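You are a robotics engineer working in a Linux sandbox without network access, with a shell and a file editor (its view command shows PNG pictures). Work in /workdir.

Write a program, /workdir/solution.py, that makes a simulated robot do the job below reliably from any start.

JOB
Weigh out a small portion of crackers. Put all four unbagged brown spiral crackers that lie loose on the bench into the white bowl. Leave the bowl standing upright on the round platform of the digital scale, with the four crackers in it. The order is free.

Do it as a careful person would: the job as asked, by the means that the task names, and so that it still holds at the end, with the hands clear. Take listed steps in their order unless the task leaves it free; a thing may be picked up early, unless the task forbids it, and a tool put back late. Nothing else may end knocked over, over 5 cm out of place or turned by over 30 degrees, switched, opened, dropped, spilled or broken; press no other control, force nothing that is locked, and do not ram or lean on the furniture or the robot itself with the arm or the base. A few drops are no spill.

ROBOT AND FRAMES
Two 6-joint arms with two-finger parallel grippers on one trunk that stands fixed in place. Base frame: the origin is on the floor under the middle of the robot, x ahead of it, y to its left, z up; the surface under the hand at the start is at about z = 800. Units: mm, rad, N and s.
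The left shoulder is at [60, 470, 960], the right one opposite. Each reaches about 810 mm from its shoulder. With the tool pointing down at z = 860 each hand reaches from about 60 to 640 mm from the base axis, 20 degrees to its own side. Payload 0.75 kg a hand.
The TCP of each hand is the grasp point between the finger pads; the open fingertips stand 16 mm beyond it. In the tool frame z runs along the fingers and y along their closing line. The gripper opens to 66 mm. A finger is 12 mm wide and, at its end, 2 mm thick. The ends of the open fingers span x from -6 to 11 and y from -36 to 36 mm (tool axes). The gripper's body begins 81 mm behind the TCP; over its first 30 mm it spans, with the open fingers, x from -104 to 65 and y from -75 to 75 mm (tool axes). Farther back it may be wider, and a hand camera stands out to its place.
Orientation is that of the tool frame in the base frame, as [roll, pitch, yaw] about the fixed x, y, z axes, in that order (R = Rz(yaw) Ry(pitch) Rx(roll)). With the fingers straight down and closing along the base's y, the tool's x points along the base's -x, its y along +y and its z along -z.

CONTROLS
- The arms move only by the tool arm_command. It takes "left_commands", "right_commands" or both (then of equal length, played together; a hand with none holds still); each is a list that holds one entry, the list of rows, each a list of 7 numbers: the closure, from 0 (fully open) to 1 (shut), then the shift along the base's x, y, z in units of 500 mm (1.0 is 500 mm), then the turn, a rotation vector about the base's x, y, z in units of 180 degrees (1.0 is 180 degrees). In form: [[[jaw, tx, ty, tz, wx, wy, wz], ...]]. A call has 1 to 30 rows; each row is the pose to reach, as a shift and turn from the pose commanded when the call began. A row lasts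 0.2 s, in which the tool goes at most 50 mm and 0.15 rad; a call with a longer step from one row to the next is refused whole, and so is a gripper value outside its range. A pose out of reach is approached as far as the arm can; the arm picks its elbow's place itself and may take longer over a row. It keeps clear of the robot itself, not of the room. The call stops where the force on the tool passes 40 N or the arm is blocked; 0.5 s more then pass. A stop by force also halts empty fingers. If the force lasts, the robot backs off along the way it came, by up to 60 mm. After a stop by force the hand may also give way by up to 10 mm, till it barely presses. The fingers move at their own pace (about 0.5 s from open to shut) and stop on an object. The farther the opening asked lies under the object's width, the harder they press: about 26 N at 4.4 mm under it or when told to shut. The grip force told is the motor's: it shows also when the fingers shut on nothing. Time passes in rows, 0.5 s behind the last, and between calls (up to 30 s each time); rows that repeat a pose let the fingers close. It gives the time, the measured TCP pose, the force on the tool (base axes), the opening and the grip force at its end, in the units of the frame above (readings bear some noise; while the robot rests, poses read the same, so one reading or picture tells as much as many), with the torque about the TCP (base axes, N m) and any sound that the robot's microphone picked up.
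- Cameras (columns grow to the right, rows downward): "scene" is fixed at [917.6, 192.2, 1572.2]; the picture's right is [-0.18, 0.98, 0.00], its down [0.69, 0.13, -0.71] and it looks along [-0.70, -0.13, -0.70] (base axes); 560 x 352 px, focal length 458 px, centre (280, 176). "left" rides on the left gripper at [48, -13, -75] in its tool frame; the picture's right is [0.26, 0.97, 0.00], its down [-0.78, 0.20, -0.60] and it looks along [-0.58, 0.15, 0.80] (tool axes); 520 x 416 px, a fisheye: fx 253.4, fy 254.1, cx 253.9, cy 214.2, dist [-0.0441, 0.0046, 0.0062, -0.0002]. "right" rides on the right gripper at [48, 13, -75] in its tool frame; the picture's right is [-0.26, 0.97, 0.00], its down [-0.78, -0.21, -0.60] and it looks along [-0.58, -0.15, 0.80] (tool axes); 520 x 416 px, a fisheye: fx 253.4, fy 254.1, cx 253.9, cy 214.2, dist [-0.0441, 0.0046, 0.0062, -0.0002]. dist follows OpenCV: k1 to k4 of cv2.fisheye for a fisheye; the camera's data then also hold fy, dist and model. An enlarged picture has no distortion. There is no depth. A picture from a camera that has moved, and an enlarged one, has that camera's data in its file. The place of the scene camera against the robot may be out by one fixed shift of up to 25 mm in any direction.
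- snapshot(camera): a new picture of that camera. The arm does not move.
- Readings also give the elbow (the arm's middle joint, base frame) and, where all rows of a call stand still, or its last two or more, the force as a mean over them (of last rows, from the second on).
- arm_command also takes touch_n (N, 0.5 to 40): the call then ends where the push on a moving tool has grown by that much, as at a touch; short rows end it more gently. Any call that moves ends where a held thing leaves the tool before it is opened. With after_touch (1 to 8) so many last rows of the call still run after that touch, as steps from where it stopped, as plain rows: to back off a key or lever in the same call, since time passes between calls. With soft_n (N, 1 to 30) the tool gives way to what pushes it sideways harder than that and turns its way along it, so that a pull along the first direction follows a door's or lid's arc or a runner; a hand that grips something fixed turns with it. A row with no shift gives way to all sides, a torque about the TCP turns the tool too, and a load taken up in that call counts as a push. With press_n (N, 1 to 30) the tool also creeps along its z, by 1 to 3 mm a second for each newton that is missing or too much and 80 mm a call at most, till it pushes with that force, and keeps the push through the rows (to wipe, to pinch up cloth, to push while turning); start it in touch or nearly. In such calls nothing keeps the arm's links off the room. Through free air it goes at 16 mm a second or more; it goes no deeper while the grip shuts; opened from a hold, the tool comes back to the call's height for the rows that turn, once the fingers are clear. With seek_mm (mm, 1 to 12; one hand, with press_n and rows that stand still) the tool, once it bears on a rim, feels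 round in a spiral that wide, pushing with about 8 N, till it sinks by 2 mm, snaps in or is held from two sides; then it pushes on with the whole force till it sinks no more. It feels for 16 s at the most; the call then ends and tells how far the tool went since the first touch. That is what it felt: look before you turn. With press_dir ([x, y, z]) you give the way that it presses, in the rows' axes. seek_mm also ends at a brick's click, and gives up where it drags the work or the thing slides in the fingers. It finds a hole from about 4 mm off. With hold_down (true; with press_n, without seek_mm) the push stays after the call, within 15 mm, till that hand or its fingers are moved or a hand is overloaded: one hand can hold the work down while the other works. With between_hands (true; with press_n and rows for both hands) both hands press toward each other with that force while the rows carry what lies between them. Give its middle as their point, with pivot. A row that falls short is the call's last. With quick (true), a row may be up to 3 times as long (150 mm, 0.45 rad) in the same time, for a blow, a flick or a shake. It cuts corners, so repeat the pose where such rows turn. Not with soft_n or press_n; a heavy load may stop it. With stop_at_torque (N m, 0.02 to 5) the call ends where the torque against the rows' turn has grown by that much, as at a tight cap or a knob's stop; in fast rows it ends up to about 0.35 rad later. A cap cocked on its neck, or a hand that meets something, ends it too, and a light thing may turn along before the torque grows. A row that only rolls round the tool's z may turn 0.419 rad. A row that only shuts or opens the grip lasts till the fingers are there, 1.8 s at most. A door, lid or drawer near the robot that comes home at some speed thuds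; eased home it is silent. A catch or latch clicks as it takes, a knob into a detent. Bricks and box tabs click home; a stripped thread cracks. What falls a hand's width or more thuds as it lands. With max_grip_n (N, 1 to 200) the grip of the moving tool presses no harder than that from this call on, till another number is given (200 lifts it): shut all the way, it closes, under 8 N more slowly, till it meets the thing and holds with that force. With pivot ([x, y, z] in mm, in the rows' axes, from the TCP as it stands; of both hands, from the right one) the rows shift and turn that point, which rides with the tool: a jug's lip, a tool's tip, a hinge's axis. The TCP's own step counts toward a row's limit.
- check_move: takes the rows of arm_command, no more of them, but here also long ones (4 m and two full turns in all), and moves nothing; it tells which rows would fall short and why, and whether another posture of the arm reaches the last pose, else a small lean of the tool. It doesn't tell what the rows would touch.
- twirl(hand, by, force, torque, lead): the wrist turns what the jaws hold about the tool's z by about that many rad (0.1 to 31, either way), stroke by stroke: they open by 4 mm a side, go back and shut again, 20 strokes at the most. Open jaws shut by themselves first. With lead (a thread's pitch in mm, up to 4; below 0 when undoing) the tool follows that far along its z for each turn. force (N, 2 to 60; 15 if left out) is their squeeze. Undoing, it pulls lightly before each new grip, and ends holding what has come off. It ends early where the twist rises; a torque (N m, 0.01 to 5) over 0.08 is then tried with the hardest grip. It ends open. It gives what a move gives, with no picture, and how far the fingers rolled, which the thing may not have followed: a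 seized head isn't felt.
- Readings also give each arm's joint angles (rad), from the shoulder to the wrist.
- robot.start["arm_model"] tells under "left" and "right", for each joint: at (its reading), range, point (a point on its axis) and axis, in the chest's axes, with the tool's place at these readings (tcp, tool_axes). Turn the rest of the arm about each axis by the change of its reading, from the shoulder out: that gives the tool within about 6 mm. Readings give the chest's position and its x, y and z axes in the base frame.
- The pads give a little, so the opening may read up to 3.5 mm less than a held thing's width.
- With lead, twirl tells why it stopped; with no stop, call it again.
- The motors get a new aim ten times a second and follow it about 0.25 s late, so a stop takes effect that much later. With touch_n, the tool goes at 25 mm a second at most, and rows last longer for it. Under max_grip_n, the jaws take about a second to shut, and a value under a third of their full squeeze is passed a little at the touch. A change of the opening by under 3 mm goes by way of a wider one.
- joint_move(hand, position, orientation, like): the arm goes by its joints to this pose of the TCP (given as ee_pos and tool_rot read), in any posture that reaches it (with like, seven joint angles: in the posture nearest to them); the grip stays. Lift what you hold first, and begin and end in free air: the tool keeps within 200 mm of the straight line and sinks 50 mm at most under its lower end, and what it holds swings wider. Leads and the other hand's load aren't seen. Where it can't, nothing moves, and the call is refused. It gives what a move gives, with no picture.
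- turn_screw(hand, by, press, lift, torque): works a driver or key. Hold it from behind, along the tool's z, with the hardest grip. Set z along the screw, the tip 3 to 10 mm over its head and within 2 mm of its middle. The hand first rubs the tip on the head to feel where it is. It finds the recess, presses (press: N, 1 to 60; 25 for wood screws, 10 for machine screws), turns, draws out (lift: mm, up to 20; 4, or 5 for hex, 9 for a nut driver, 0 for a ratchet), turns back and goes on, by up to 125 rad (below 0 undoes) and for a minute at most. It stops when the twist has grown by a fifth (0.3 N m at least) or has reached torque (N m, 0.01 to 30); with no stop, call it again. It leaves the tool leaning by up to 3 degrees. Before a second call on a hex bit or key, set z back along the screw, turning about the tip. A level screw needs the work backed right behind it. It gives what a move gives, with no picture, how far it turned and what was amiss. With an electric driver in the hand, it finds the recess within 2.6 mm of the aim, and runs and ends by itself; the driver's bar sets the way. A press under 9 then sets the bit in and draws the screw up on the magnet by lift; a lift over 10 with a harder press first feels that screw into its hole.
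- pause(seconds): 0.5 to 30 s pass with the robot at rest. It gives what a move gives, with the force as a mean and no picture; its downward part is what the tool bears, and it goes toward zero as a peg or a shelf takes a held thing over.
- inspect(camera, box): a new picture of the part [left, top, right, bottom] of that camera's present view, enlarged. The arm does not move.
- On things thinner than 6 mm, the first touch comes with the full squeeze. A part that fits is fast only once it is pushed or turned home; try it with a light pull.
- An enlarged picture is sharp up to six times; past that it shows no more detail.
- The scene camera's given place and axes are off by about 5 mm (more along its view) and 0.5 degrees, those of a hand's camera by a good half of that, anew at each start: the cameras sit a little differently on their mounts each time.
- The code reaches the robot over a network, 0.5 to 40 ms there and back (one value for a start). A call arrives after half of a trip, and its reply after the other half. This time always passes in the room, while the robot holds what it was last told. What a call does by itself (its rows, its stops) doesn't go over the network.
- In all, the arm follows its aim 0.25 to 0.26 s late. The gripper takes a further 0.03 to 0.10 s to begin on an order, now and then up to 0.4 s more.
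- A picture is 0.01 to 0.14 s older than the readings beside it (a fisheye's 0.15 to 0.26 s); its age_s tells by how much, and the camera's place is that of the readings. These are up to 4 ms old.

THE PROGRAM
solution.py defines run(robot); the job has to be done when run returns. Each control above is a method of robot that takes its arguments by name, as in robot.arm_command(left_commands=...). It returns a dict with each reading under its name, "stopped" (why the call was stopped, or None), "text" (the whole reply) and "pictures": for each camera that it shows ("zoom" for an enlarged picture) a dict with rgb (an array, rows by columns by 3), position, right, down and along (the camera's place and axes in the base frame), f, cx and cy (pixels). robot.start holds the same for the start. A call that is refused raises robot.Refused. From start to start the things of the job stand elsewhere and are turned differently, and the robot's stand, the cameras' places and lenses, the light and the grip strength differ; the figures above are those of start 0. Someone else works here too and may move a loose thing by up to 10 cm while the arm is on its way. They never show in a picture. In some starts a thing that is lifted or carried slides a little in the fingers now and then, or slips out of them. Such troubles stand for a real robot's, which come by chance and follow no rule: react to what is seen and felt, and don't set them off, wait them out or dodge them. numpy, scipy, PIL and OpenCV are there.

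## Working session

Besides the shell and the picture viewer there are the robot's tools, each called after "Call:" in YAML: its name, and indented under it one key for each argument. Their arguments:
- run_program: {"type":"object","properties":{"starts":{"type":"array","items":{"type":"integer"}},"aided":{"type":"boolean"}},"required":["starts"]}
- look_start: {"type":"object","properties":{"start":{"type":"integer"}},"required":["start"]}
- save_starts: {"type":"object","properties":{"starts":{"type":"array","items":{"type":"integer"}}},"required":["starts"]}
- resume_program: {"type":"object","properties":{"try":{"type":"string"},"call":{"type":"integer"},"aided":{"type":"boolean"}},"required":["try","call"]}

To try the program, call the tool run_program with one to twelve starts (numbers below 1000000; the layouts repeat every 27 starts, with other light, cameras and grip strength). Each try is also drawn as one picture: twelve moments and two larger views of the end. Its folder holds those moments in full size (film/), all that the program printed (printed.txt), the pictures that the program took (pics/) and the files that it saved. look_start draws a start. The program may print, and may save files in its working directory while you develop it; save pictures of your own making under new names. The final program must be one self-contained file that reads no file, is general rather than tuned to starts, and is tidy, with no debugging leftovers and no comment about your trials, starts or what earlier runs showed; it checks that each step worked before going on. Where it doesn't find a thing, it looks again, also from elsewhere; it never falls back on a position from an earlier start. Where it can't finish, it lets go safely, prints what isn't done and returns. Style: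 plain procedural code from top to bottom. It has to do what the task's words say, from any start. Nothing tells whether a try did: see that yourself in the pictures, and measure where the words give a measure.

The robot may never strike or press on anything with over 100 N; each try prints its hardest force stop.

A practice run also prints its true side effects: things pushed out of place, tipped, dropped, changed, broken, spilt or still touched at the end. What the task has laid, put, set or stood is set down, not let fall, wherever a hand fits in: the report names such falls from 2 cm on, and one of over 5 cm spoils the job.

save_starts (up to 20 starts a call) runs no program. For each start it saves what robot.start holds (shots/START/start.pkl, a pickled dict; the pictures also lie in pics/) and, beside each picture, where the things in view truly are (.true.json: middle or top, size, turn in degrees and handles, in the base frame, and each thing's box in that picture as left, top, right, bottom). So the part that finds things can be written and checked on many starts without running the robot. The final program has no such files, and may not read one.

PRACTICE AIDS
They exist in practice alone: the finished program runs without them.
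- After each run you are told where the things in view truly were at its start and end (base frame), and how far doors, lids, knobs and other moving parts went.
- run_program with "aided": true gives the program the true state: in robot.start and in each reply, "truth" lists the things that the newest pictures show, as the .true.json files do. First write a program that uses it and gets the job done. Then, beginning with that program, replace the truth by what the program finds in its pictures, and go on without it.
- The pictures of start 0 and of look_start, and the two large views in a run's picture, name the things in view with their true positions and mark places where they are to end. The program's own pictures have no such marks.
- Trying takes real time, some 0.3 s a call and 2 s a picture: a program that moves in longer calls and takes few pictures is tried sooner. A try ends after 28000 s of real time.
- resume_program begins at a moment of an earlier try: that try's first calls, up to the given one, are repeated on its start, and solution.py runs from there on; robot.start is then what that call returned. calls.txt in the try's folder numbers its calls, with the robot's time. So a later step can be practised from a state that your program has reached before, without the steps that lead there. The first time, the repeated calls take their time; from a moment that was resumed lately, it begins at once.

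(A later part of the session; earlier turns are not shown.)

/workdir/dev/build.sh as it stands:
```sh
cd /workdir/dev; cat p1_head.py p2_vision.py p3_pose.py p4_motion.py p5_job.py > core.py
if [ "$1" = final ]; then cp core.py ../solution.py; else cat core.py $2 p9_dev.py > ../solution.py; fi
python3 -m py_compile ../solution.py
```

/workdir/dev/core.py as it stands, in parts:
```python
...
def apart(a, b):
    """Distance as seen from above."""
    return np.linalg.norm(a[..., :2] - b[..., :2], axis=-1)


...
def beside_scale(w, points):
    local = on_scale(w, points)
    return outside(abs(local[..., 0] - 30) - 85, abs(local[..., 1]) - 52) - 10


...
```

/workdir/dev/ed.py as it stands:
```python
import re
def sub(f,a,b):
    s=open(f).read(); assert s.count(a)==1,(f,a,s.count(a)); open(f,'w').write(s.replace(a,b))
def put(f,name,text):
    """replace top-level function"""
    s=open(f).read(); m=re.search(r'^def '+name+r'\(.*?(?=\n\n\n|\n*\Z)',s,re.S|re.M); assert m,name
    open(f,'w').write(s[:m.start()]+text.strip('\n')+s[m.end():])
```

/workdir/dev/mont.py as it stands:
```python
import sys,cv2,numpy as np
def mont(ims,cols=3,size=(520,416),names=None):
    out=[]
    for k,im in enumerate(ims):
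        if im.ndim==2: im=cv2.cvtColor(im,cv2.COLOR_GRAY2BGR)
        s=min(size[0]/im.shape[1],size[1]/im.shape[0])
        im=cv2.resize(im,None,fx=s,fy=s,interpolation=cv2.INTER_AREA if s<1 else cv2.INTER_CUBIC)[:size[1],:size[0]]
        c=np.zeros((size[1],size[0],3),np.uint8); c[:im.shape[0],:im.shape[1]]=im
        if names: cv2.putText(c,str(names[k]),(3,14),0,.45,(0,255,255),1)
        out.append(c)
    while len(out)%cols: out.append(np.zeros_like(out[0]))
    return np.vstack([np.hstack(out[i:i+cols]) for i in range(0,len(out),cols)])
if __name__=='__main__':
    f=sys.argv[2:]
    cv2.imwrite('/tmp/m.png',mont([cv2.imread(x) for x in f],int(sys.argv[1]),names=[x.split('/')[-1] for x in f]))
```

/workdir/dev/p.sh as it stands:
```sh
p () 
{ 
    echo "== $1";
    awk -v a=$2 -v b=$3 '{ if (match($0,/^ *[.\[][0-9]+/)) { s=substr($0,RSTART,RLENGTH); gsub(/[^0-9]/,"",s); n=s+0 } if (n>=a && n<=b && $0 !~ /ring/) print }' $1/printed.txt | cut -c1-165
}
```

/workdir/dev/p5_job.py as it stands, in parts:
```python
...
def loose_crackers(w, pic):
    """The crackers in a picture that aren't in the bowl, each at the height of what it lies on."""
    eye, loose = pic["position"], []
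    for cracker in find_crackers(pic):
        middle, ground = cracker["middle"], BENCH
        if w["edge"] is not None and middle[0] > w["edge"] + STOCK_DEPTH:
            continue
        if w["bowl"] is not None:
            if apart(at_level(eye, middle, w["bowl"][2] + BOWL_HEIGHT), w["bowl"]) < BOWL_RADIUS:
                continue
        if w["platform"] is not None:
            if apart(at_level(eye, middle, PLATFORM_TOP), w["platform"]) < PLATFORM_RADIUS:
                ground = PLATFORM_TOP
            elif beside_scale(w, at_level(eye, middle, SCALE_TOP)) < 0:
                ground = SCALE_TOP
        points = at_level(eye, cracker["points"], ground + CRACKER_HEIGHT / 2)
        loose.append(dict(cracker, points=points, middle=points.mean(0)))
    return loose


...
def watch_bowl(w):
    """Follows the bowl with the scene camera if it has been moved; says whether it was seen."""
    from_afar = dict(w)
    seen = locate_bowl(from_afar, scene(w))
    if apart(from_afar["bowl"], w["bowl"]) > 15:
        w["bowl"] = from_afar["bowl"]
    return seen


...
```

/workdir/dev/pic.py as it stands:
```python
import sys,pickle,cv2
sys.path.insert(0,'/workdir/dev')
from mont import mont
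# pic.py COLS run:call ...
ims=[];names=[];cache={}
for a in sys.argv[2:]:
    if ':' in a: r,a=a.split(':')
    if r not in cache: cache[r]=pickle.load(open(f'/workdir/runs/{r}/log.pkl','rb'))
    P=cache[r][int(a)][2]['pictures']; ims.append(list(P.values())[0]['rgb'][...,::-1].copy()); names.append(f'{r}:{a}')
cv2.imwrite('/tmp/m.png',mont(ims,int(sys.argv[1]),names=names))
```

```bash
cd /workdir/runs; grep -h "\] look\|TRUTH" 030_start10/printed.txt | cut -c1-130 | head -24; echo; grep -h "\] look r\|TRUTH\|Setback\|   cracker \|confirm" 030_start22/printed.txt | cut -c1-110 | head -120
```

```text
      TRUTH [('spiral', [479, -139, 802], 0), ('weighi', [360, -56, 828], 0), ('spiral', [300, -251, 803], 0), ('spiral', [397, -2
  [4] look left err [0. 0. 0.] [0. 0. 0.] links 0 0
  [6] look left err [-1.   1.2  0.9] [-0.7 -0.2  0.2] links 27 0
  [8] look left err [-1.8  0.9  1.3] [-1.  -1.8 -0.2] links 48 1
  [10] look left err [-2.2  1.   1.6] [-1.2 -3.7  0.9] links 48 2
  [12] look right err [-0.3  0.4 -0.6] [ 0.1 -0.4 -0.4] links 14 0
  [14] look right err [-0.8  0.7 -0.7] [ 1.7 -2.8 -0.9] links 13 1
  [16] look right err [-0.2  0.6 -1.5] [ 1.5  0.3 -2.5] links 27 1
  [18] look right err [ 0.5  0.1 -0.8] [ 3.6  2.3 -1.1] links 33 0
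  [20] look right err [-0.4  0.  -0.8] [ 0.6  0.1 -4.2] links 13 2
  [24] look right err [ 0.   0.3 -0.7] [ 0.  -0.6 -5.1] links 9 3
  [26] look right err [ 1.3  0.7 -0.3] [ 0.7 -0.8 -4.1] links 29 4
      TRUTH [('spiral', [480, -139, 825], 1)]
      TRUTH [('spiral', [426, -117, 881], 1)]
  [53] look right err [ 1.1  0.7 -0.3] [ 0.7 -0.5 -4.1] links 29 4
      TRUTH [('spiral', [357, -62, 806], 0)]
  [60] look right err [ 1.5  0.2 -0.2] [ 0.8  2.3 -1.2] links 10 0
  [62] look right err [ 1.9  0.1 -0.7] [ 2.3  4.  -0.3] links 31 1
  [66] look right err [ 2.1 -0.  -1.3] [2.7 3.9 0.6] links 38 4
  [68] look right err [ 2.  -0.  -1.4] [3.1 4.  0.5] links 57 3
      TRUTH [('spiral', [296, -251, 820], 0)]
      TRUTH [('spiral', [333, -136, 882], 2)]
  [91] look right err [ 1.9  0.4 -0.8] [1.6 3.5 0.5] links 57 3
      TRUTH [('spiral', [354, -55, 811], 0)]

      TRUTH [('spiral', [537, -81, 802], 0), ('weighi', [418, -31, 828], 0), ('spiral', [422, -164, 803], 0), 
  [12] look right err [ 1.3  0.5 -2.4] [0.7 0.7 1.3] links 17 0
  [14] look right err [ 0.9  0.2 -2.4] [ 1.4 -1.2  1.7] links 29 3
  [16] look right err [ 2.  -0.1 -2.2] [1.1 1.  0.6] links 38 2
  [18] look right err [ 2.1 -0.6 -1.9] [2.2 3.6 1.2] links 63 0
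  [20] look right err [ 1.9  0.5 -2.2] [ 3.6 -1.9  3.7] links 33 2
   cracker (array([545.1, -83.8, 802.5]), 1646)
  [24] look right err [ 2.   0.5 -2.5] [ 4.3 -3.2  2.8] links 13 0
   cracker None
  [26] look right err [ 1.9  0.5 -2.6] [ 4.5 -2.9  3.2] links 7 0
   cracker None
      TRUTH [('spiral', [522, -176, 802], 0)]
  [50] look right err [ 2.3 -0.2 -2.1] [ 3.3 -0.8  4.6] links 49 0
  [52] look right err [ 2.  -0.2 -2.5] [ 3.3 -0.1  4.4] links 31 5
   cracker (array([ 429.1, -166.3,  802.5]), 1514)
  [56] look right err [ 2.  -0.  -2.7] [ 4.  -0.6  4.2] links 25 4
   cracker None
  [58] look right err [ 1.9  0.  -2.9] [ 4.  -0.5  4.1] links 22 4
   cracker None
      TRUTH [('spiral', [457, -166, 803], 0)]
  [75] look right err [ 2.1  0.4 -2.2] [ 2.4 -0.2  3.8] links 45 5
  [77] look right err [ 2.3  0.5 -2.2] [ 3.3 -1.2  4.6] links 51 8
   cracker (array([ 462. , -168.7,  802.5]), 1487)
  [81] look right err [ 1.8  0.2 -2.5] [ 3.9 -0.7  3.7] links 48 2
   cracker (array([ 462.3, -168.8,  802.5]), 1583)
  [83] look right err [ 1.7  0.3 -2.8] [ 3.9 -1.   3.9] links 47 3
   cracker (array([ 462.3, -168.5,  802.5]), 1618)
      TRUTH [('spiral', [458, -167, 823], 0)]
      TRUTH [('spiral', [448, -111, 876], 8)]
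  [101] look right err [ 1.7  0.7 -2.5] [ 3.8 -0.9  4.5] links 47 3
      TRUTH [('spiral', [415, -38, 807], 0)]
  [108] look right err [ 2.   1.1 -1.9] [ 3.  -0.   4.3] links 35 3
  [110] look right err [ 2.3 -0.3 -2.3] [ 3.1 -0.2  5.2] links 37 3
   cracker (array([ 530.2, -177.4,  802.5]), 1652)
  [114] look right err [ 2.4 -0.2 -2.6] [ 4.3 -1.2  4.1] links 23 3
   cracker (array([ 530.1, -176.9,  802.5]), 1746)
  [116] look right err [ 2.3 -0.2 -2.7] [ 4.9 -1.   4.8] links 22 2
   cracker (array([ 528.9, -177.1,  802.5]), 1787)
      TRUTH [('spiral', [523, -175, 822], 0)]
      TRUTH [('spiral', [466, -99, 873], 7)]
  [137] look right err [ 2.   0.7 -2.3] [ 3.4 -0.   5. ] links 22 2
      TRUTH [('spiral', [414, -37, 812], 0)]
  [144] look right err [ 1.7  1.2 -2. ] [ 3.  -0.7  4.3] links 32 0
  [146] look right err [ 2.  -0.  -2.6] [2.8 1.  3.5] links 58 6
   cracker (array([ 417. , -247.7,  802.5]), 1715)
  [150] look right err [ 1.5 -0.4 -3. ] [ 3.7 -0.2  3.9] links 36 4
   cracker (array([ 417.1, -247.7,  802.5]), 1808)
  [152] look right err [ 1.4 -0.4 -3.1] [ 4.1 -0.6  3.7] links 23 4
   cracker (array([ 417.3, -247.2,  802.5]), 1928)
Setback: the cracker isn't held across its width
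      TRUTH [('spiral', [413, -239, 803], 0)]
  [174] look right err [ 1.5 -0.  -2.5] [ 2.3 -1.3  2.8] links 51 6
  [176] look right err [ 1.3 -0.2 -2.6] [ 3.  -1.3  3. ] links 60 6
   cracker (array([ 416.9, -247.1,  802.5]), 1664)
  [180] look right err [ 1.  -0.1 -2.8] [ 3.9 -2.3  2.8] links 26 6
   cracker (array([ 416.4, -246.1,  802.5]), 1787)
  [182] look right err [ 1.  -0.2 -2.9] [ 4.4 -2.8  2.9] links 22 6
   cracker (array([ 416.7, -246.1,  802.5]), 1833)
Setback: the cracker isn't held across its width
      TRUTH [('spiral', [411, -235, 803], 0)]
  [202] look right err [ 1.2 -0.2 -3.7] [ 3.8 -3.   2. ] links 60 6
  [204] look right err [ 1.2 -0.1 -3.9] [ 5.  -3.7  2. ] links 88 8
   cracker (array([ 417.4, -246. ,  802.5]), 1675)
  [208] look right err [ 1.  -0.2 -2.7] [ 5.6 -1.5  3.8] links 20 0
   cracker None
  [210] look right err [ 0.6 -0.2 -3. ] [ 6.  -3.3  3.9] links 38 0
   cracker None
      TRUTH [('spiral', [445, -243, 803], 0)]
  [226] look right err [ 1.5 -0.  -3.6] [ 3.8 -3.   0.8] links 107 0
  [228] look right err [ 1.7  0.  -3.6] [ 4.5 -4.1  1.6] links 103 1
   cracker (array([ 450.1, -252.5,  802.5]), 1663)
  [232] look right err [ 0.7 -0.1 -3. ] [ 4.5 -0.5  3.8] links 45 0
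   cracker (array([ 449.5, -248.5,  802.5]), 1828)
  [234] look right err [-0.  -0.  -3.4] [ 4.6 -1.5  3.6] links 61 1
   cracker (array([ 448.8, -248.7,  802.5]), 1902)
Setback: the cracker isn't held across its width
      TRUTH [('spiral', [444, -234, 803], 0)]
  [254] look right err [ 2.   0.3 -2.1] [2.2 3.5 3.6] links 95 0
  [256] look right err [ 1.7  0.1 -2.2] [3.  3.4 4.3] links 107 1
   cracker (array([ 447.5, -235.9,  802.5]), 1718)
  [260] look right err [ 1.  -0.1 -2.8] [4.  1.5 4.1] links 31 2
   cracker (array([ 448.3, -237.4,  802.5]), 1837)
  [262] look right err [ 0.7 -0.2 -3. ] [4.4 0.8 4.1] links 30 3
   cracker (array([ 448. , -237.6,  802.5]), 1891)
Setback: the cracker isn't held across its width
      TRUTH [('spiral', [420, -254, 803], 0)]
  [277] look right err [ 1.8 -0.1 -1.8] [ 3.4 -0.   3. ] links 111 6
  [279] look right err [ 1.5 -0.  -2.3] [4.  0.2 4.6] links 87 4
   cracker (array([ 426. , -260.3,  802.5]), 1720)
  [283] look right err [ 1.1 -0.2 -2.6] [4.2 0.7 4.3] links 40 0
   cracker None
  [285] look right err [ 0.6  0.4 -3. ] [ 4.7 -0.1  4.3] links 27 0
   cracker None
      TRUTH [('spiral', [384, -273, 803], 0)]
  [300] look right err [ 1.5  0.2 -2.5] [4.  0.3 4.5] links 91 0
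  [302] look right err [ 1.4  0.1 -2.5] [3.6 0.3 4.4] links 88 1
   cracker (array([ 390.6, -280.4,  802.5]), 1692)
  [306] look right err [ 1.1  0.1 -3.1] [ 4.3 -0.3  3.9] links 37 1
   cracker (array([ 390.1, -278.9,  802.5]), 1859)
  [308] look right err [ 0.9  0.1 -3.2] [ 4.8 -0.5  4. ] links 44 1
   cracker (array([ 390.4, -278.4,  802.5]), 1919)
      TRUTH [('spiral', [379, -279, 823], 1)]
      TRUTH [('spiral', [402, -122, 887], 5)]
  [328] look right err [ 1.6  0.5 -2.8] [3.3 2.  3.2] links 44 1
      TRUTH [('spiral', [408, -35, 816], 0)]
  [335] look right err [ 2.   1.4 -1.5] [5.1 2.1 2.7] links 63 0
      TRUTH [('spiral', [414, -32, 812], 0), ('weighi', [418, -24, 829], 1), ('spiral', [415, -33, 807], 1), (
   confirm True [424.6 -14.1 800. ]
      TRUTH [('spiral', [534, 102, 847], 0), ('weighi', [537, 111, 864], 0), ('spiral', [535, 102, 842], 0), (
   cracker (array([341.7, 290.8, 802.5]), 1645)
   cracker None
   cracker None
      TRUTH [('spiral', [368, 270, 803], 0)]
   cracker (array([373. , 270.3, 802.5]), 1603)
   cracker (array([373. , 271. , 802.5]), 1668)
   cracker (array([373. , 271. , 802.5]), 1688)
      TRUTH [('spiral', [368, 270, 824], 0)]
      TRUTH [('spiral', [494, 177, 927], 18)]
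   confirm False [542.1 112.  836. ]
      TRUTH [('spiral', [543, 109, 857], 9)]
```

```bash
cd /workdir/runs; . ../dev/p.sh; p 030_start22 146 170 | cut -c1-170 | grep -v "ring\|look \|watch"; grep -h "grasp\|slide \[" 030_start22/printed.txt; cd ../dev; python3 pic.py 3 030_start22:152 182 234 262 308 328
```

```text
== 030_start22
   things bowl [423.8 -32.5 800. ] plat [538.8 118.6 836. ] loose [ 417.  -247.7  802.5] [339.7 291.8 802.5] [1715]
   cracker (array([ 417. , -247.7,  802.5]), 1715)
   grasp [ 422.2 -245.9  816.1] [-0.2  2.9  3.3] 0.4 52
[146 t=183.7] pick_cracker right [ 417.  -247.7  802.5] [ 422.2 -245.9  816.    -0.     0.1    0.1] 52.22
    .147 r true [ 425.1 -245.5  902.6] [0.6 2.3 3.4] lag [-1.4  0.6  6.6] [ 0.8 -0.4  0.3] F [3.7 2.6 5.6] gap 66.0 0.0
    .149 r true [ 426.7 -245.8  871.1] [-0.1  3.   3. ] lag [0.  0.7 6.8] [ 1.  -0.3  0.2] F [3.3 2.5 7. ] gap 52.0 0.0
   cracker (array([ 417.1, -247.7,  802.5]), 1808)
    .151 r true [ 424.5 -248.   844.1] [-0.4  2.7  2.9] lag [ 0.6 -1.4  6.9] [ 0.9 -0.4 -0. ] F [3.4 1.6 6.9] gap 52.0 0.0
   cracker (array([ 417.3, -247.2,  802.5]), 1928)
[152 t=189.6] touch_down right [ 422.5 -245.3  816.    -0.     0.1    0.1]
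    .153 r true [ 421.9 -245.5  831.3] [-0.4  2.7  2.9] lag [-0.  -1.5  7.2] [ 0.7 -0.5 -0.4] F [4.  1.3 6.9] gap 52.0 0.0
    .154 r true [ 422.  -244.3  823.1] [-0.1  2.9  3.5] lag [-0.7 -0.4  6.2] [ 0.8 -0.4 -0.1] F [2.9 2.2 6.5] gap 52.0 0.0
    .155 r true [ 421.9 -244.8  820.9] [-0.1  3.   3.5] lag [-0.8 -0.9  5.5] [ 0.8 -0.3 -0.1] F [0.7 0.5 5.8] gap 52.0 0.0
    .156 r true [ 422.  -244.6  820.6] [-0.1  2.9  3.3] lag [-0.7 -0.7  6.7] [ 0.8 -0.4 -0.3] F [2.6 1.6 6. ] gap 52.0 0.1
    .157 r true [ 422.1 -244.7  819.7] [-0.   2.8  3.3] lag [-0.6 -0.8  7.3] [ 0.8 -0.5 -0.3] F [3.5 2.4 7. ] gap 52.0 0.0
    .158 r true [ 422.2 -244.7  819.6] [-0.   2.8  3.3] lag [-0.5 -0.8  8.7] [ 0.8 -0.5 -0.3] F [ 3.5  2.4 11.1] gap 52.0 0.5
   touch [-0.2  0.6  3.5] [ 0.2 -0.1  0.1]
    .159 r true [ 422.2 -244.7  819.6] [-0.   2.8  3.3] lag [-0.5 -0.8  8.7] [ 0.8 -0.5 -0.3] F [ 3.3  2.3 11.3] gap 52.0 0.1
    .160 r true [ 422.2 -244.6  819.6] [-0.1  2.7  3.3] lag [-2.6 -2.1  1.3] [ 0.3  0.2 -0.3] F [4.5 2.2 5. ] gap 52.0 0.0
    .161 r true [ 422.1 -244.6  819.6] [-0.1  2.7  3.3] lag [-3.6 -2.6 -1.7] [ 0.   0.6 -0.3] F [6.9 4.  2.5] gap 52.0 0.0
    .162 r true [ 422.1 -244.6  819.6] [-0.   2.7  3.3] lag [-4.  -2.9 -3.1] [-0.   0.8 -0.3] F [8.3 4.7 1.1] gap 52.0 0.5
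    .163 r true [ 423.8 -245.7  822.2] [0.1 2.4 3.3] lag [-2.3 -3.9 -0.5] [ 0.2  0.4 -0.3] F [4.2 1.9 1. ] gap 36.8 2.0
    .164 r true [ 423.8 -245.4  822.3] [0.1 2.3 3.2] lag [-2.3 -3.6 -0.4] [ 0.2  0.3 -0.4] F [ 1.4 -0.9  1.7] gap 36.8 2.5
    .165 r true [ 423.8 -245.3  822.4] [0.1 2.4 3.3] lag [-3.2 -4.1 -3.6] [-0.1  0.7 -0.3] F [5.1 1.8 0.3] gap 36.8 2.1
    .166 r true [ 423.8 -245.1  822.5] [0.3 2.2 3.3] lag [-3.8 -4.2 -5.7] [-0.1  0.9 -0.3] F [ 7.9  3.2 -1.5] gap 36.8 2.3
    .167 r true [ 423.9 -245.1  822.6] [0.3 2.2 3.3] lag [-4.  -4.4 -6.7] [-0.2  1.  -0.3] F [ 5.5  2.7 -3.1] gap 36.8 1.4
    .168 r true [ 421.  -245.5  834. ] [-0.1  3.   3.4] lag [ -6.8  -5.  -12.3] [-0.6  1.8 -0.3] F [ 1.9 -0.6 -8.3] gap 17.2 0.1
    .169 r true [ 422.  -245.6  837.9] [0.1 2.6 3.5] lag [ -8.6  -5.4 -14. ] [-0.7  2.2 -0.1] F [-2.  -0.9 -9.6] gap 0.0 2.5
Setback: the cracker isn't held across its width
[169 t=215.2] recover
[169 t=215.2] let_go right 22
    .170 r true [ 422.6 -245.3  838.7] [0.  2.5 3.5] lag [ -8.   -5.2 -13.2] [-0.8  2.1 -0.1] F [-1.9 -0.8 -8.9] gap 22.0 0.2
   grasp [552.9 -86.  816.1] [  1.3   5.6 -13. ] inf 52
   slide [544.9 -83.9 823.4] [ 10.7 -13.4  38.5] 6.6 [-10.2 -89.4   0. ]
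   grasp [ 434.3 -162.2  816. ] [ 0.  -0.  45.2] 3.8 48
   slide [ 432.6 -163.4  821. ] [-0.   0.  39.5] 3.5 [34.8 -3.4  0. ]
   grasp [ 468.9 -166.2  816.1] [-1.2  2.6 25.4] 0.2 46
   grasp [ 535.6 -178.3  816.1] [-0.2  2.9  3.2] 0.1 49
   grasp [ 422.2 -245.9  816.1] [-0.2  2.9  3.3] 0.4 52
   grasp [ 425.7 -244.1  816.1] [-1.   2.7 20.5] 1.8 52
   grasp [ 422.8 -244.3  816.1] [ 0.1  2.9 -2.3] 3.7 52
   slide [ 421.2 -243.6  821. ] [-0.   0.  32.1] 3.5 [34.1 -7.8  0. ]
   grasp [ 455.2 -250.5  816.1] [-0.3  2.8  6.2] 0.0 52
   grasp [ 455.6 -231.3  816.1] [-1.5  2.5 31.1] 3.1 54
   slide [ 451.4 -233.6  821. ] [-0.   0.  31.1] 3.5 [30.  18.1  0. ]
   grasp [ 427.3 -253.1  816.1] [-2.8  0.4 81.4] 3.8 53
   slide [ 429.9 -258.1  821. ] [-0.   0.  29.8] 3.7 [-30.4 -17.4   0. ]
   grasp [ 391.5 -274.9  816.1] [-2.6  1.2 64.2] 0.2 52
   grasp [343.7 291.2 816.1] [  1.8   2.3 -38.2] 4.7 49
   slide [345.5 288.4 821. ] [  0.    0.  -32.5] 3.5 [ 29.5 -18.8   0. ]
   grasp [374.9 270.6 816.1] [  1.8   2.2 -38.3] 0.0 49
```

View /tmp/m.png

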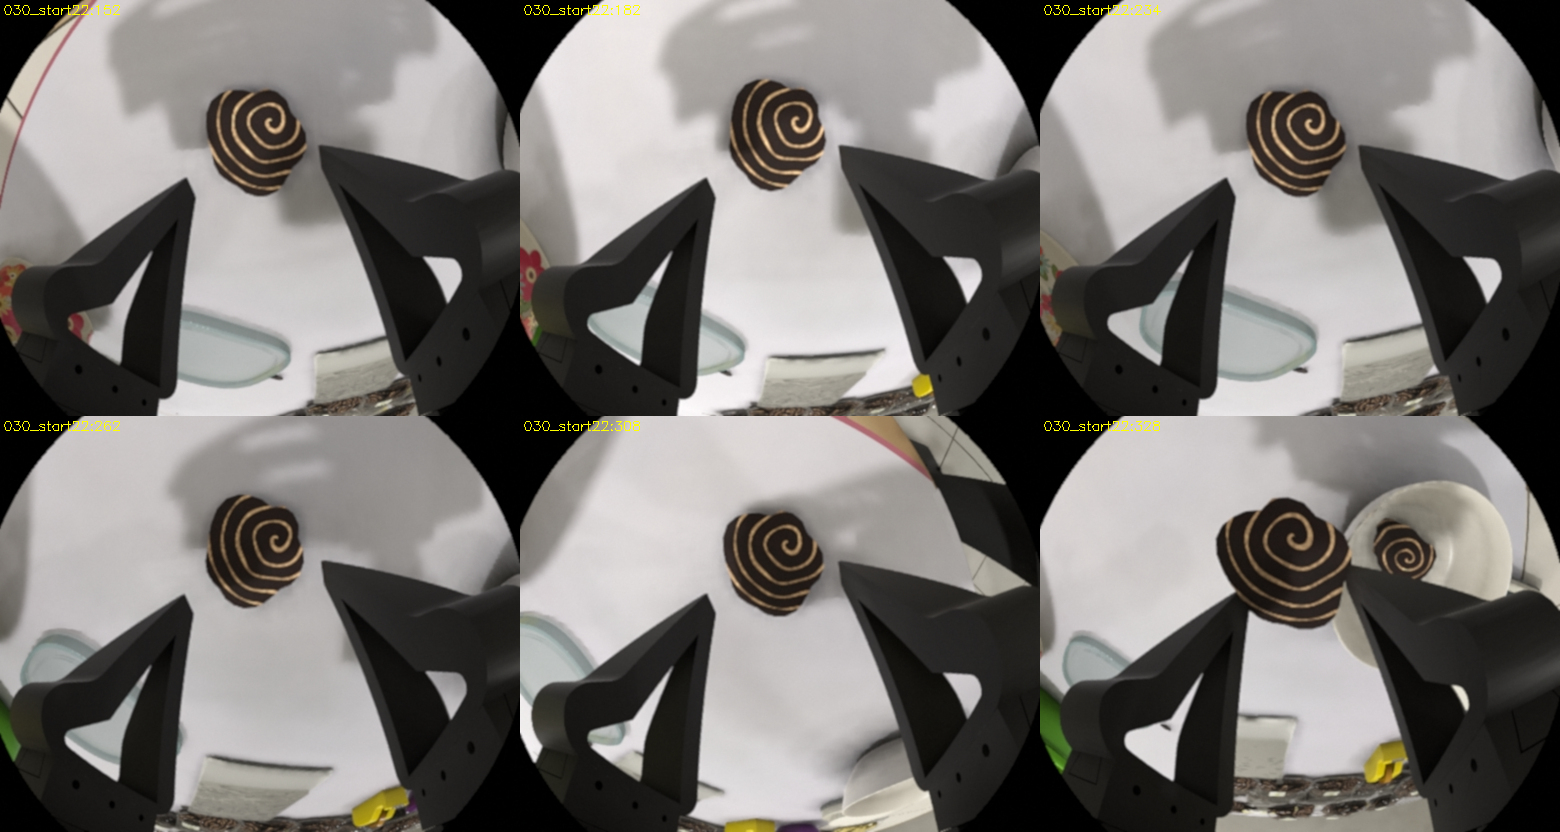

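```bash
cd /workdir/dev; cat > e31.py <<'E'
from ed import *
f='p5_job.py'
sub(f,'''    if w["platform"] is not None:
        high_score,''','''    if w["platform"] is not None and (w["bowl"] is None or beside_scale(w, w["bowl"]) < 25):
        high_score,''')
sub(f,'''    if apart(from_afar["bowl"], w["bowl"]) > 15:''','''    if apart(from_afar["bowl"], w["bowl"]) > 20:''')
E
python3 e31.py; sh build.sh
```

```text
(no output)
```

Call:
run_program:
  starts: [101,102,103,104,105,106,107,108,109,110]
  aided: true

```text
start 101: the program ran to its end; ended at 264 s after 204 calls; force stops 0; side effects: none; picture: runs/031_start101/film.png
truly, at the start (base frame, mm): spiral cracker middle [417.0, -175.0, 802.0], turned 8.0 degrees; weighing bowl middle [346.0, -34.0, 828.0], turned 96.0 degrees; spiral cracker middle [282.0, -207.0, 803.0], turned -69.0 degrees; spiral cracker middle [327.0, -299.0, 803.0], turned 49.0 degrees; spiral cracker middle [371.0, 341.0, 803.0], turned 107.0 degrees; round scale platform middle [430.0, 120.0, 831.0], turned -90.0 degrees; tare key middle [330.0, 78.0, 826.0], slid to -0.0 (shut 0.0, open 2.0); power key middle [330.0, 101.0, 826.0], slid to -0.0 (shut 0.0, open 2.0); digital scale middle [400.0, 120.0, 814.0], turned -90.0 degrees; see-through lid middle [513.0, -341.0, 806.0], turned -42.0 degrees; bucket lid middle [422.0, -522.0, 981.0], turned -90.0 degrees; round flowered jar middle [419.0, -518.0, 886.0], turned 110.0 degrees; zip bag bundle middle [647.0, -159.0, 806.0], turned -91.0 degrees
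truly, at the end (base frame, mm): spiral cracker middle [435.0, 118.0, 842.0], turned 67.0 degrees; weighing bowl middle [438.0, 118.0, 864.0], turned 103.0 degrees; spiral cracker middle [436.0, 119.0, 847.0], turned -150.0 degrees; spiral cracker middle [435.0, 117.0, 852.0], turned 15.0 degrees; spiral cracker middle [432.0, 118.0, 858.0], turned 168.0 degrees; round scale platform middle [431.0, 120.0, 831.0], turned -90.0 degrees; bucket lid middle [422.0, -522.0, 981.0], turned -90.0 degrees; round flowered jar middle [419.0, -518.0, 886.0], turned 110.0 degrees; see-through lid middle [513.0, -341.0, 806.0], turned -42.0 degrees; cheese stick bag middle [552.0, 384.0, 813.0], turned 132.0 degrees; power key middle [330.0, 101.0, 826.0], slid to -0.0 (shut 0.0, open 2.0); digital scale middle [400.0, 120.0, 814.0], turned -90.0 degrees; tare key middle [330.0, 78.0, 826.0], slid to -0.0 (shut 0.0, open 2.0)
truly, parts that move: tare key slides from 0 (shut) to 2 (open) mm: -0 at the start, -0 to -0 on the way, -0 at the end; power key slides from 0 (shut) to 2 (open) mm: -0 at the start, -0 to -0 on the way, -0 at the end; tape roll turns from 0 (shut) to 360 (open) degrees: 0 at the start, 0 to 0 on the way, 0 at the end

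start 102: the program ran to its end; ended at 340 s after 261 calls; force stops 0; side effects: none; picture: runs/031_start102/film.png
truly, at the start (base frame, mm): spiral cracker middle [375.0, -257.0, 802.0], turned 107.0 degrees; weighing bowl middle [373.0, -48.0, 828.0], turned 2.0 degrees; spiral cracker middle [376.0, -157.0, 803.0], turned -163.0 degrees; spiral cracker middle [278.0, -251.0, 803.0], turned 73.0 degrees; spiral cracker middle [458.0, 396.0, 803.0], turned -74.0 degrees; round scale platform middle [480.0, 120.0, 831.0], turned -90.0 degrees; power key middle [380.0, 101.0, 826.0], slid to -0.0 (shut 0.0, open 2.0); tare key middle [380.0, 78.0, 826.0], slid to -0.0 (shut 0.0, open 2.0); digital scale middle [450.0, 120.0, 814.0], turned -90.0 degrees; bucket lid middle [472.0, -522.0, 981.0], turned -90.0 degrees; see-through lid middle [563.0, -341.0, 806.0], turned -42.0 degrees; round flowered jar middle [469.0, -518.0, 886.0], turned 110.0 degrees
truly, at the end (base frame, mm): weighing bowl middle [488.0, 114.0, 864.0], turned 13.0 degrees; spiral cracker middle [484.0, 111.0, 842.0], turned -119.0 degrees; spiral cracker middle [479.0, 110.0, 852.0], turned 34.0 degrees; spiral cracker middle [496.0, 112.0, 857.0], turned -35.0 degrees; round scale platform middle [481.0, 119.0, 831.0], turned -90.0 degrees; bucket lid middle [472.0, -522.0, 981.0], turned -90.0 degrees; round flowered jar middle [469.0, -518.0, 886.0], turned 110.0 degrees; power key middle [380.0, 101.0, 826.0], slid to -0.0 (shut 0.0, open 2.0); see-through lid middle [563.0, -341.0, 806.0], turned -42.0 degrees; tare key middle [380.0, 78.0, 826.0], slid to -0.0 (shut 0.0, open 2.0); digital scale middle [450.0, 120.0, 814.0], turned -90.0 degrees
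truly, parts that move: power key slides from 0 (shut) to 2 (open) mm: -0 at the start, -0 to -0 on the way, -0 at the end; tare key slides from 0 (shut) to 2 (open) mm: -0 at the start, -0 to -0 on the way, -0 at the end

start 103: the program ran to its end; ended at 371 s after 289 calls; force stops 0; side effects: none; picture: runs/031_start103/film.png
truly, at the start (base frame, mm): spiral cracker middle [537.0, -81.0, 802.0], turned 7.0 degrees; weighing bowl middle [418.0, -31.0, 828.0], turned -85.0 degrees; spiral cracker middle [422.0, -164.0, 803.0], turned 31.0 degrees; spiral cracker middle [413.0, -243.0, 803.0], turned 0.0 degrees; spiral cracker middle [337.0, 290.0, 803.0], turned -52.0 degrees; round scale platform middle [530.0, 120.0, 831.0], turned -90.0 degrees; power key middle [430.0, 101.0, 826.0], slid to -0.0 (shut 0.0, open 2.0); tare key middle [430.0, 78.0, 826.0], slid to -0.0 (shut 0.0, open 2.0); digital scale middle [500.0, 120.0, 814.0], turned -90.0 degrees
truly, at the end (base frame, mm): spiral cracker middle [526.0, 115.0, 847.0], turned 78.0 degrees; weighing bowl middle [530.0, 122.0, 864.0], turned -72.0 degrees; spiral cracker middle [529.0, 124.0, 842.0], turned 61.0 degrees; spiral cracker middle [517.0, 114.0, 852.0], turned 56.0 degrees; spiral cracker middle [550.0, 135.0, 849.0], turned -38.0 degrees; round scale platform middle [530.0, 119.0, 831.0], turned -90.0 degrees; bucket lid middle [522.0, -522.0, 981.0], turned -90.0 degrees; round flowered jar middle [519.0, -518.0, 886.0], turned 110.0 degrees; power key middle [430.0, 101.0, 826.0], slid to -0.0 (shut 0.0, open 2.0)
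truly, parts that move: power key slides from 0 (shut) to 2 (open) mm: -0 at the start, -0 to -0 on the way, -0 at the end; tare key slides from 0 (shut) to 2 (open) mm: -0 at the start, -0 to -0 on the way, -0 at the end; tape roll turns from 0 (shut) to 360 (open) degrees: 0 at the start, 0 to 0 on the way, 0 at the end; left stock cupboard door turns from 0 (shut) to 108 (open) degrees: 0 at the start, 0 to 0 on the way, 0 at the end

start 104: the program ran to its end; ended at 308 s after 234 calls; force stops 0; side effects: none; picture: runs/031_start104/film.png
truly, at the start (base frame, mm): spiral cracker middle [443.0, -125.0, 802.0], turned -26.0 degrees; weighing bowl middle [368.0, 14.0, 828.0], turned -172.0 degrees; spiral cracker middle [306.0, -138.0, 803.0], turned 37.0 degrees; spiral cracker middle [281.0, -272.0, 803.0], turned -143.0 degrees; spiral cracker middle [458.0, 450.0, 803.0], turned -81.0 degrees; round scale platform middle [480.0, 170.0, 831.0], turned -90.0 degrees; tare key middle [380.0, 128.0, 826.0], slid to -0.0 (shut 0.0, open 2.0); power key middle [380.0, 151.0, 826.0], slid to -0.0 (shut 0.0, open 2.0); digital scale middle [450.0, 170.0, 814.0], turned -90.0 degrees; bucket lid middle [472.0, -472.0, 981.0], turned -90.0 degrees; see-through lid middle [563.0, -291.0, 806.0], turned -42.0 degrees
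truly, at the end (base frame, mm): spiral cracker middle [483.0, 163.0, 842.0], turned 75.0 degrees; weighing bowl middle [482.0, 165.0, 864.0], turned -163.0 degrees; spiral cracker middle [481.0, 163.0, 852.0], turned -134.0 degrees; spiral cracker middle [479.0, 164.0, 858.0], turned -12.0 degrees; round scale platform middle [480.0, 169.0, 831.0], turned -90.0 degrees; bucket lid middle [472.0, -472.0, 981.0], turned -90.0 degrees; round flowered jar middle [469.0, -468.0, 886.0], turned 110.0 degrees; power key middle [380.0, 151.0, 826.0], slid to -0.0 (shut 0.0, open 2.0); tare key middle [380.0, 128.0, 826.0], slid to -0.0 (shut 0.0, open 2.0); digital scale middle [450.0, 170.0, 814.0], turned -90.0 degrees; see-through lid middle [563.0, -291.0, 806.0], turned -42.0 degrees
truly, parts that move: tare key slides from 0 (shut) to 2 (open) mm: -0 at the start, -0 to -0 on the way, -0 at the end; power key slides from 0 (shut) to 2 (open) mm: -0 at the start, -0 to -0 on the way, -0 at the end; tape roll turns from 0 (shut) to 360 (open) degrees: 0 at the start, 0 to 0 on the way, 0 at the end

start 105: the program ran to its end; ended at 812 s after 589 calls; force stops 0; side effects: none; picture: runs/031_start105/film.png
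truly, at the start (base frame, mm): spiral cracker middle [382.0, -118.0, 802.0], turned 178.0 degrees; weighing bowl middle [343.0, -3.0, 828.0], turned 3.0 degrees; spiral cracker middle [324.0, -206.0, 803.0], turned -117.0 degrees; spiral cracker middle [248.0, -153.0, 803.0], turned 108.0 degrees; spiral cracker middle [248.0, 373.0, 803.0], turned 65.0 degrees; round scale platform middle [430.0, 170.0, 831.0], turned -90.0 degrees; tare key middle [330.0, 128.0, 826.0], slid to -0.0 (shut 0.0, open 2.0); power key middle [330.0, 151.0, 826.0], slid to -0.0 (shut 0.0, open 2.0); digital scale middle [400.0, 170.0, 814.0], turned -90.0 degrees; see-through lid middle [513.0, -291.0, 806.0], turned -42.0 degrees; cracker crumb middle [595.0, -226.0, 803.0], turned -90.0 degrees; zip bag bundle middle [647.0, -109.0, 806.0], turned -91.0 degrees; bucket lid middle [422.0, -472.0, 981.0], turned -90.0 degrees; zip bag middle [663.0, -111.0, 813.0]; zip bag middle [669.0, -112.0, 813.0]; zip bag middle [672.0, -106.0, 812.0]
truly, at the end (base frame, mm): weighing bowl middle [437.0, 165.0, 864.0], turned 15.0 degrees; spiral cracker middle [380.0, -81.0, 804.0], turned 158.0 degrees; spiral cracker middle [404.0, -79.0, 806.0], turned -51.0 degrees; spiral cracker middle [442.0, 161.0, 847.0], turned -162.0 degrees; round scale platform middle [431.0, 169.0, 831.0], turned -90.0 degrees; bucket lid middle [422.0, -472.0, 981.0], turned -90.0 degrees; round flowered jar middle [419.0, -468.0, 886.0], turned 110.0 degrees; power key middle [330.0, 151.0, 826.0], slid to -0.0 (shut 0.0, open 2.0); digital scale middle [400.0, 170.0, 814.0], turned -90.0 degrees; tare key middle [330.0, 128.0, 826.0], slid to -0.0 (shut 0.0, open 2.0); see-through lid middle [513.0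, -291.0, 806.0], turned -42.0 degrees; cheese stick bag middle [551.0, 434.0, 813.0], turned 132.0 degrees
truly, parts that move: tare key slides from 0 (shut) to 2 (open) mm: -0 at the start, -0 to -0 on the way, -0 at the end; power key slides from 0 (shut) to 2 (open) mm: -0 at the start, -0 to -0 on the way, -0 at the end; tape roll turns from 0 (shut) to 360 (open) degrees: 0 at the start, 0 to 0 on the way, 0 at the end

start 106: the program ran to its end; ended at 477 s after 355 calls; force stops 0; side effects: none; picture: runs/031_start106/film.png
truly, at the start (base frame, mm): spiral cracker middle [450.0, -125.0, 802.0], turned 100.0 degrees; weighing bowl middle [265.0, -74.0, 828.0], turned 4.0 degrees; spiral cracker middle [271.0, -300.0, 803.0], turned 58.0 degrees; spiral cracker middle [295.0, -200.0, 803.0], turned -149.0 degrees; spiral cracker middle [427.0, 239.0, 803.0], turned 2.0 degrees; round scale platform middle [430.0, 120.0, 831.0], turned -90.0 degrees; power key middle [330.0, 101.0, 826.0], slid to -0.0 (shut 0.0, open 2.0); tare key middle [330.0, 78.0, 826.0], slid to -0.0 (shut 0.0, open 2.0); digital scale middle [400.0, 120.0, 814.0], turned -90.0 degrees; bucket lid middle [422.0, -522.0, 981.0], turned -90.0 degrees; see-through lid middle [513.0, -341.0, 806.0], turned -42.0 degrees; round flowered jar middle [419.0, -518.0, 886.0], turned 110.0 degrees; cracker crumb middle [595.0, -276.0, 803.0], turned -90.0 degrees; label bowl middle [623.0, 193.0, 822.0], turned -90.0 degrees; zip bag bundle middle [647.0, -159.0, 806.0], turned -91.0 degrees; snack label middle [627.0, 191.0, 810.0], turned -112.0 degrees
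truly, at the end (base frame, mm): spiral cracker middle [442.0, 114.0, 848.0], turned 174.0 degrees; weighing bowl middle [433.0, 112.0, 864.0], turned 9.0 degrees; spiral cracker middle [421.0, 114.0, 847.0], turned 38.0 degrees; spiral cracker middle [430.0, 95.0, 842.0], turned -177.0 degrees; spiral cracker middle [449.0, 116.0, 852.0], turned 31.0 degrees; round scale platform middle [430.0, 119.0, 831.0], turned -89.0 degrees; bucket lid middle [422.0, -522.0, 981.0], turned -90.0 degrees; round flowered jar middle [419.0, -518.0, 886.0], turned 110.0 degrees; see-through lid middle [513.0, -341.0, 806.0], turned -42.0 degrees; cheese stick bag middle [552.0, 384.0, 813.0], turned 132.0 degrees; power key middle [330.0, 101.0, 826.0], slid to -0.0 (shut 0.0, open 2.0); digital scale middle [400.0, 120.0, 814.0], turned -90.0 degrees; tare key middle [330.0, 78.0, 826.0], slid to -0.0 (shut 0.0, open 2.0)
truly, parts that move: power key slides from 0 (shut) to 2 (open) mm: -0 at the start, -0 to -0 on the way, -0 at the end; tare key slides from 0 (shut) to 2 (open) mm: -0 at the start, -0 to -0 on the way, -0 at the end; tape roll turns from 0 (shut) to 360 (open) degrees: 0 at the start, 0 to 0 on the way, 0 at the end

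start 107: the program ran to its end; ended at 298 s after 232 calls; force stops 0; side effects: spiral cracker was let fall 3 cm into its place; picture: runs/031_start107/film.png
truly, at the start (base frame, mm): spiral cracker middle [497.0, -149.0, 802.0], turned 11.0 degrees; weighing bowl middle [360.0, -50.0, 828.0], turned -90.0 degrees; spiral cracker middle [322.0, -192.0, 803.0], turned -67.0 degrees; spiral cracker middle [283.0, -335.0, 803.0], turned 144.0 degrees; spiral cracker middle [334.0, 297.0, 803.0], turned -153.0 degrees; round scale platform middle [480.0, 120.0, 831.0], turned -90.0 degrees; power key middle [380.0, 101.0, 826.0], slid to -0.0 (shut 0.0, open 2.0); tare key middle [380.0, 78.0, 826.0], slid to -0.0 (shut 0.0, open 2.0); digital scale middle [450.0, 120.0, 814.0], turned -90.0 degrees; bucket lid middle [472.0, -522.0, 981.0], turned -90.0 degrees; see-through lid middle [563.0, -341.0, 806.0], turned -42.0 degrees; round flowered jar middle [469.0, -518.0, 886.0], turned 110.0 degrees; label bowl middle [672.0, 193.0, 822.0], turned -90.0 degrees; snack label middle [665.0, 197.0, 809.0], turned -80.0 degrees; label backing middle [664.0, 199.0, 808.0], turned -30.0 degrees; label backing middle [665.0, 197.0, 809.0], turned -80.0 degrees
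truly, at the end (base frame, mm): spiral cracker middle [490.0, 120.0, 847.0], turned 107.0 degrees; weighing bowl middle [488.0, 122.0, 864.0], turned -76.0 degrees; spiral cracker middle [480.0, 120.0, 842.0], turned -143.0 degrees; spiral cracker middle [501.0, 112.0, 850.0], turned -155.0 degrees; spiral cracker middle [477.0, 118.0, 856.0], turned -171.0 degrees; round scale platform middle [480.0, 119.0, 831.0], turned -90.0 degrees; bucket lid middle [472.0, -522.0, 981.0], turned -90.0 degrees; round flowered jar middle [469.0, -518.0, 886.0], turned 110.0 degrees; power key middle [380.0, 101.0, 826.0], slid to -0.0 (shut 0.0, open 2.0); see-through lid middle [563.0, -341.0, 806.0], turned -42.0 degrees; tare key middle [380.0, 78.0, 826.0], slid to -0.0 (shut 0.0, open 2.0); digital scale middle [450.0, 120.0, 814.0], turned -90.0 degrees
truly, parts that move: power key slides from 0 (shut) to 2 (open) mm: -0 at the start, -0 to -0 on the way, -0 at the end; tare key slides from 0 (shut) to 2 (open) mm: -0 at the start, -0 to -0 on the way, -0 at the end; tape roll turns from 0 (shut) to 360 (open) degrees: 0 at the start, 0 to 0 on the way, 0 at the end

start 108: the program ran to its end; ended at 350 s after 263 calls; force stops 0; side effects: none; picture: runs/031_start108/film.png
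truly, at the start (base frame, mm): spiral cracker middle [474.0, -95.0, 802.0], turned -157.0 degrees; weighing bowl middle [335.0, 4.0, 828.0], turned 20.0 degrees; spiral cracker middle [287.0, -144.0, 803.0], turned 173.0 degrees; spiral cracker middle [334.0, -285.0, 803.0], turned -28.0 degrees; spiral cracker middle [412.0, 405.0, 803.0], turned -31.0 degrees; round scale platform middle [480.0, 170.0, 831.0], turned -90.0 degrees; power key middle [380.0, 151.0, 826.0], slid to -0.0 (shut 0.0, open 2.0); tare key middle [380.0, 128.0, 826.0], slid to -0.0 (shut 0.0, open 2.0); digital scale middle [450.0, 170.0, 814.0], turned -90.0 degrees; label bowl middle [672.0, 243.0, 822.0], turned -90.0 degrees; snack label middle [665.0, 247.0, 809.0], turned -80.0 degrees; label backing middle [665.0, 247.0, 809.0], turned -80.0 degrees; label backing middle [664.0, 249.0, 808.0], turned -30.0 degrees; snack label middle [670.0, 235.0, 809.0], turned -65.0 degrees; bucket lid middle [472.0, -472.0, 981.0], turned -90.0 degrees; snack label middle [676.0, 241.0, 810.0], turned -112.0 degrees
truly, at the end (base frame, mm): spiral cracker middle [479.0, 163.0, 847.0], turned -71.0 degrees; weighing bowl middle [480.0, 168.0, 864.0], turned 28.0 degrees; spiral cracker middle [475.0, 165.0, 842.0], turned -128.0 degrees; spiral cracker middle [481.0, 169.0, 852.0], turned -127.0 degrees; spiral cracker middle [479.0, 167.0, 858.0], turned -25.0 degrees; round scale platform middle [480.0, 169.0, 831.0], turned -90.0 degrees; bucket lid middle [472.0, -472.0, 981.0], turned -90.0 degrees; round flowered jar middle [469.0, -468.0, 886.0], turned 110.0 degrees; power key middle [380.0, 151.0, 826.0], slid to -0.0 (shut 0.0, open 2.0); tare key middle [380.0, 128.0, 826.0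], slid to -0.0 (shut 0.0, open 2.0); digital scale middle [450.0, 170.0, 814.0], turned -90.0 degrees; see-through lid middle [563.0, -291.0, 806.0], turned -42.0 degrees
truly, parts that move: power key slides from 0 (shut) to 2 (open) mm: -0 at the start, -0 to -0 on the way, -0 at the end; tare key slides from 0 (shut) to 2 (open) mm: -0 at the start, -0 to -0 on the way, -0 at the end; tape roll turns from 0 (shut) to 360 (open) degrees: 0 at the start, 0 to 0 on the way, 0 at the end

start 109: the program ran to its end; ended at 331 s after 256 calls; force stops 0; side effects: none; picture: runs/031_start109/film.png
truly, at the start (base frame, mm): spiral cracker middle [525.0, -125.0, 802.0], turned 176.0 degrees; weighing bowl middle [445.0, 10.0, 828.0], turned -164.0 degrees; spiral cracker middle [392.0, -117.0, 803.0], turned 159.0 degrees; spiral cracker middle [441.0, -199.0, 803.0], turned 43.0 degrees; spiral cracker middle [381.0, 353.0, 803.0], turned 67.0 degrees; round scale platform middle [530.0, 170.0, 831.0], turned -90.0 degrees; power key middle [430.0, 151.0, 826.0], slid to -0.0 (shut 0.0, open 2.0); tare key middle [430.0, 128.0, 826.0], slid to -0.0 (shut 0.0, open 2.0); digital scale middle [500.0, 170.0, 814.0], turned -90.0 degrees; bucket lid middle [522.0, -472.0, 981.0], turned -90.0 degrees; see-through lid middle [613.0, -291.0, 806.0], turned -42.0 degrees; round flowered jar middle [519.0, -468.0, 886.0], turned 110.0 degrees
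truly, at the end (base frame, mm): spiral cracker middle [538.0, 158.0, 847.0], turned 62.0 degrees; weighing bowl middle [538.0, 162.0, 864.0], turned -160.0 degrees; spiral cracker middle [535.0, 152.0, 842.0], turned -128.0 degrees; spiral cracker middle [541.0, 156.0, 852.0], turned 8.0 degrees; spiral cracker middle [533.0, 158.0, 858.0], turned -170.0 degrees; round scale platform middle [530.0, 169.0, 831.0], turned -90.0 degrees; bucket lid middle [522.0, -472.0, 981.0], turned -90.0 degrees; round flowered jar middle [519.0, -468.0, 886.0], turned 110.0 degrees; power key middle [430.0, 151.0, 826.0], slid to -0.0 (shut 0.0, open 2.0); tare key middle [430.0, 128.0, 826.0], slid to -0.0 (shut 0.0, open 2.0); digital scale middle [500.0, 170.0, 814.0], turned -90.0 degrees
truly, parts that move: power key slides from 0 (shut) to 2 (open) mm: -0 at the start, -0 to -0 on the way, -0 at the end; tare key slides from 0 (shut) to 2 (open) mm: -0 at the start, -0 to -0 on the way, -0 at the end; tape roll turns from 0 (shut) to 360 (open) degrees: 0 at the start, 0 to 0 on the way, 0 at the end; left stock cupboard door turns from 0 (shut) to 108 (open) degrees: 0 at the start, 0 to 0 on the way, 0 at the end

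start 110: the program ran to its end; ended at 316 s after 243 calls; force stops 0; side effects: none; picture: runs/031_start110/film.png
truly, at the start (base frame, mm): spiral cracker middle [499.0, -81.0, 802.0], turned 158.0 degrees; weighing bowl middle [319.0, 4.0, 828.0], turned 71.0 degrees; spiral cracker middle [305.0, -169.0, 803.0], turned -36.0 degrees; spiral cracker middle [318.0, -259.0, 803.0], turned 76.0 degrees; spiral cracker middle [467.0, 345.0, 803.0], turned -56.0 degrees; round scale platform middle [480.0, 170.0, 831.0], turned -90.0 degrees; tare key middle [380.0, 128.0, 826.0], slid to -0.0 (shut 0.0, open 2.0); power key middle [380.0, 151.0, 826.0], slid to -0.0 (shut 0.0, open 2.0); digital scale middle [450.0, 170.0, 814.0], turned -90.0 degrees; bucket lid middle [472.0, -472.0, 981.0], turned -90.0 degrees; see-through lid middle [563.0, -291.0, 806.0], turned -42.0 degrees; round flowered jar middle [469.0, -468.0, 886.0], turned 110.0 degrees; label bowl middle [672.0, 243.0, 822.0], turned -90.0 degrees; snack label middle [665.0, 247.0, 809.0], turned -80.0 degrees; label backing middle [665.0, 247.0, 809.0], turned -80.0 degrees; label backing middle [664.0, 249.0, 808.0], turned -30.0 degrees
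truly, at the end (base frame, mm): spiral cracker middle [486.0, 159.0, 847.0], turned -90.0 degrees; weighing bowl middle [488.0, 163.0, 864.0], turned 79.0 degrees; spiral cracker middle [476.0, 155.0, 852.0], turned 44.0 degrees; spiral cracker middle [510.0, 169.0, 849.0], turned -58.0 degrees; round scale platform middle [481.0, 169.0, 831.0], turned -90.0 degrees; bucket lid middle [472.0, -472.0, 981.0], turned -90.0 degrees; round flowered jar middle [469.0, -468.0, 886.0], turned 110.0 degrees; power key middle [380.0, 151.0, 826.0], slid to -0.0 (shut 0.0, open 2.0); tare key middle [380.0, 128.0, 826.0], slid to -0.0 (shut 0.0, open 2.0); digital scale middle [450.0, 170.0, 814.0], turned -90.0 degrees; see-through lid middle [563.0, -291.0, 806.0], turned -42.0 degrees
truly, parts that move: tare key slides from 0 (shut) to 2 (open) mm: -0 at the start, -0 to -0 on the way, -0 at the end; power key slides from 0 (shut) to 2 (open) mm: -0 at the start, -0 to -0 on the way, -0 at the end
```

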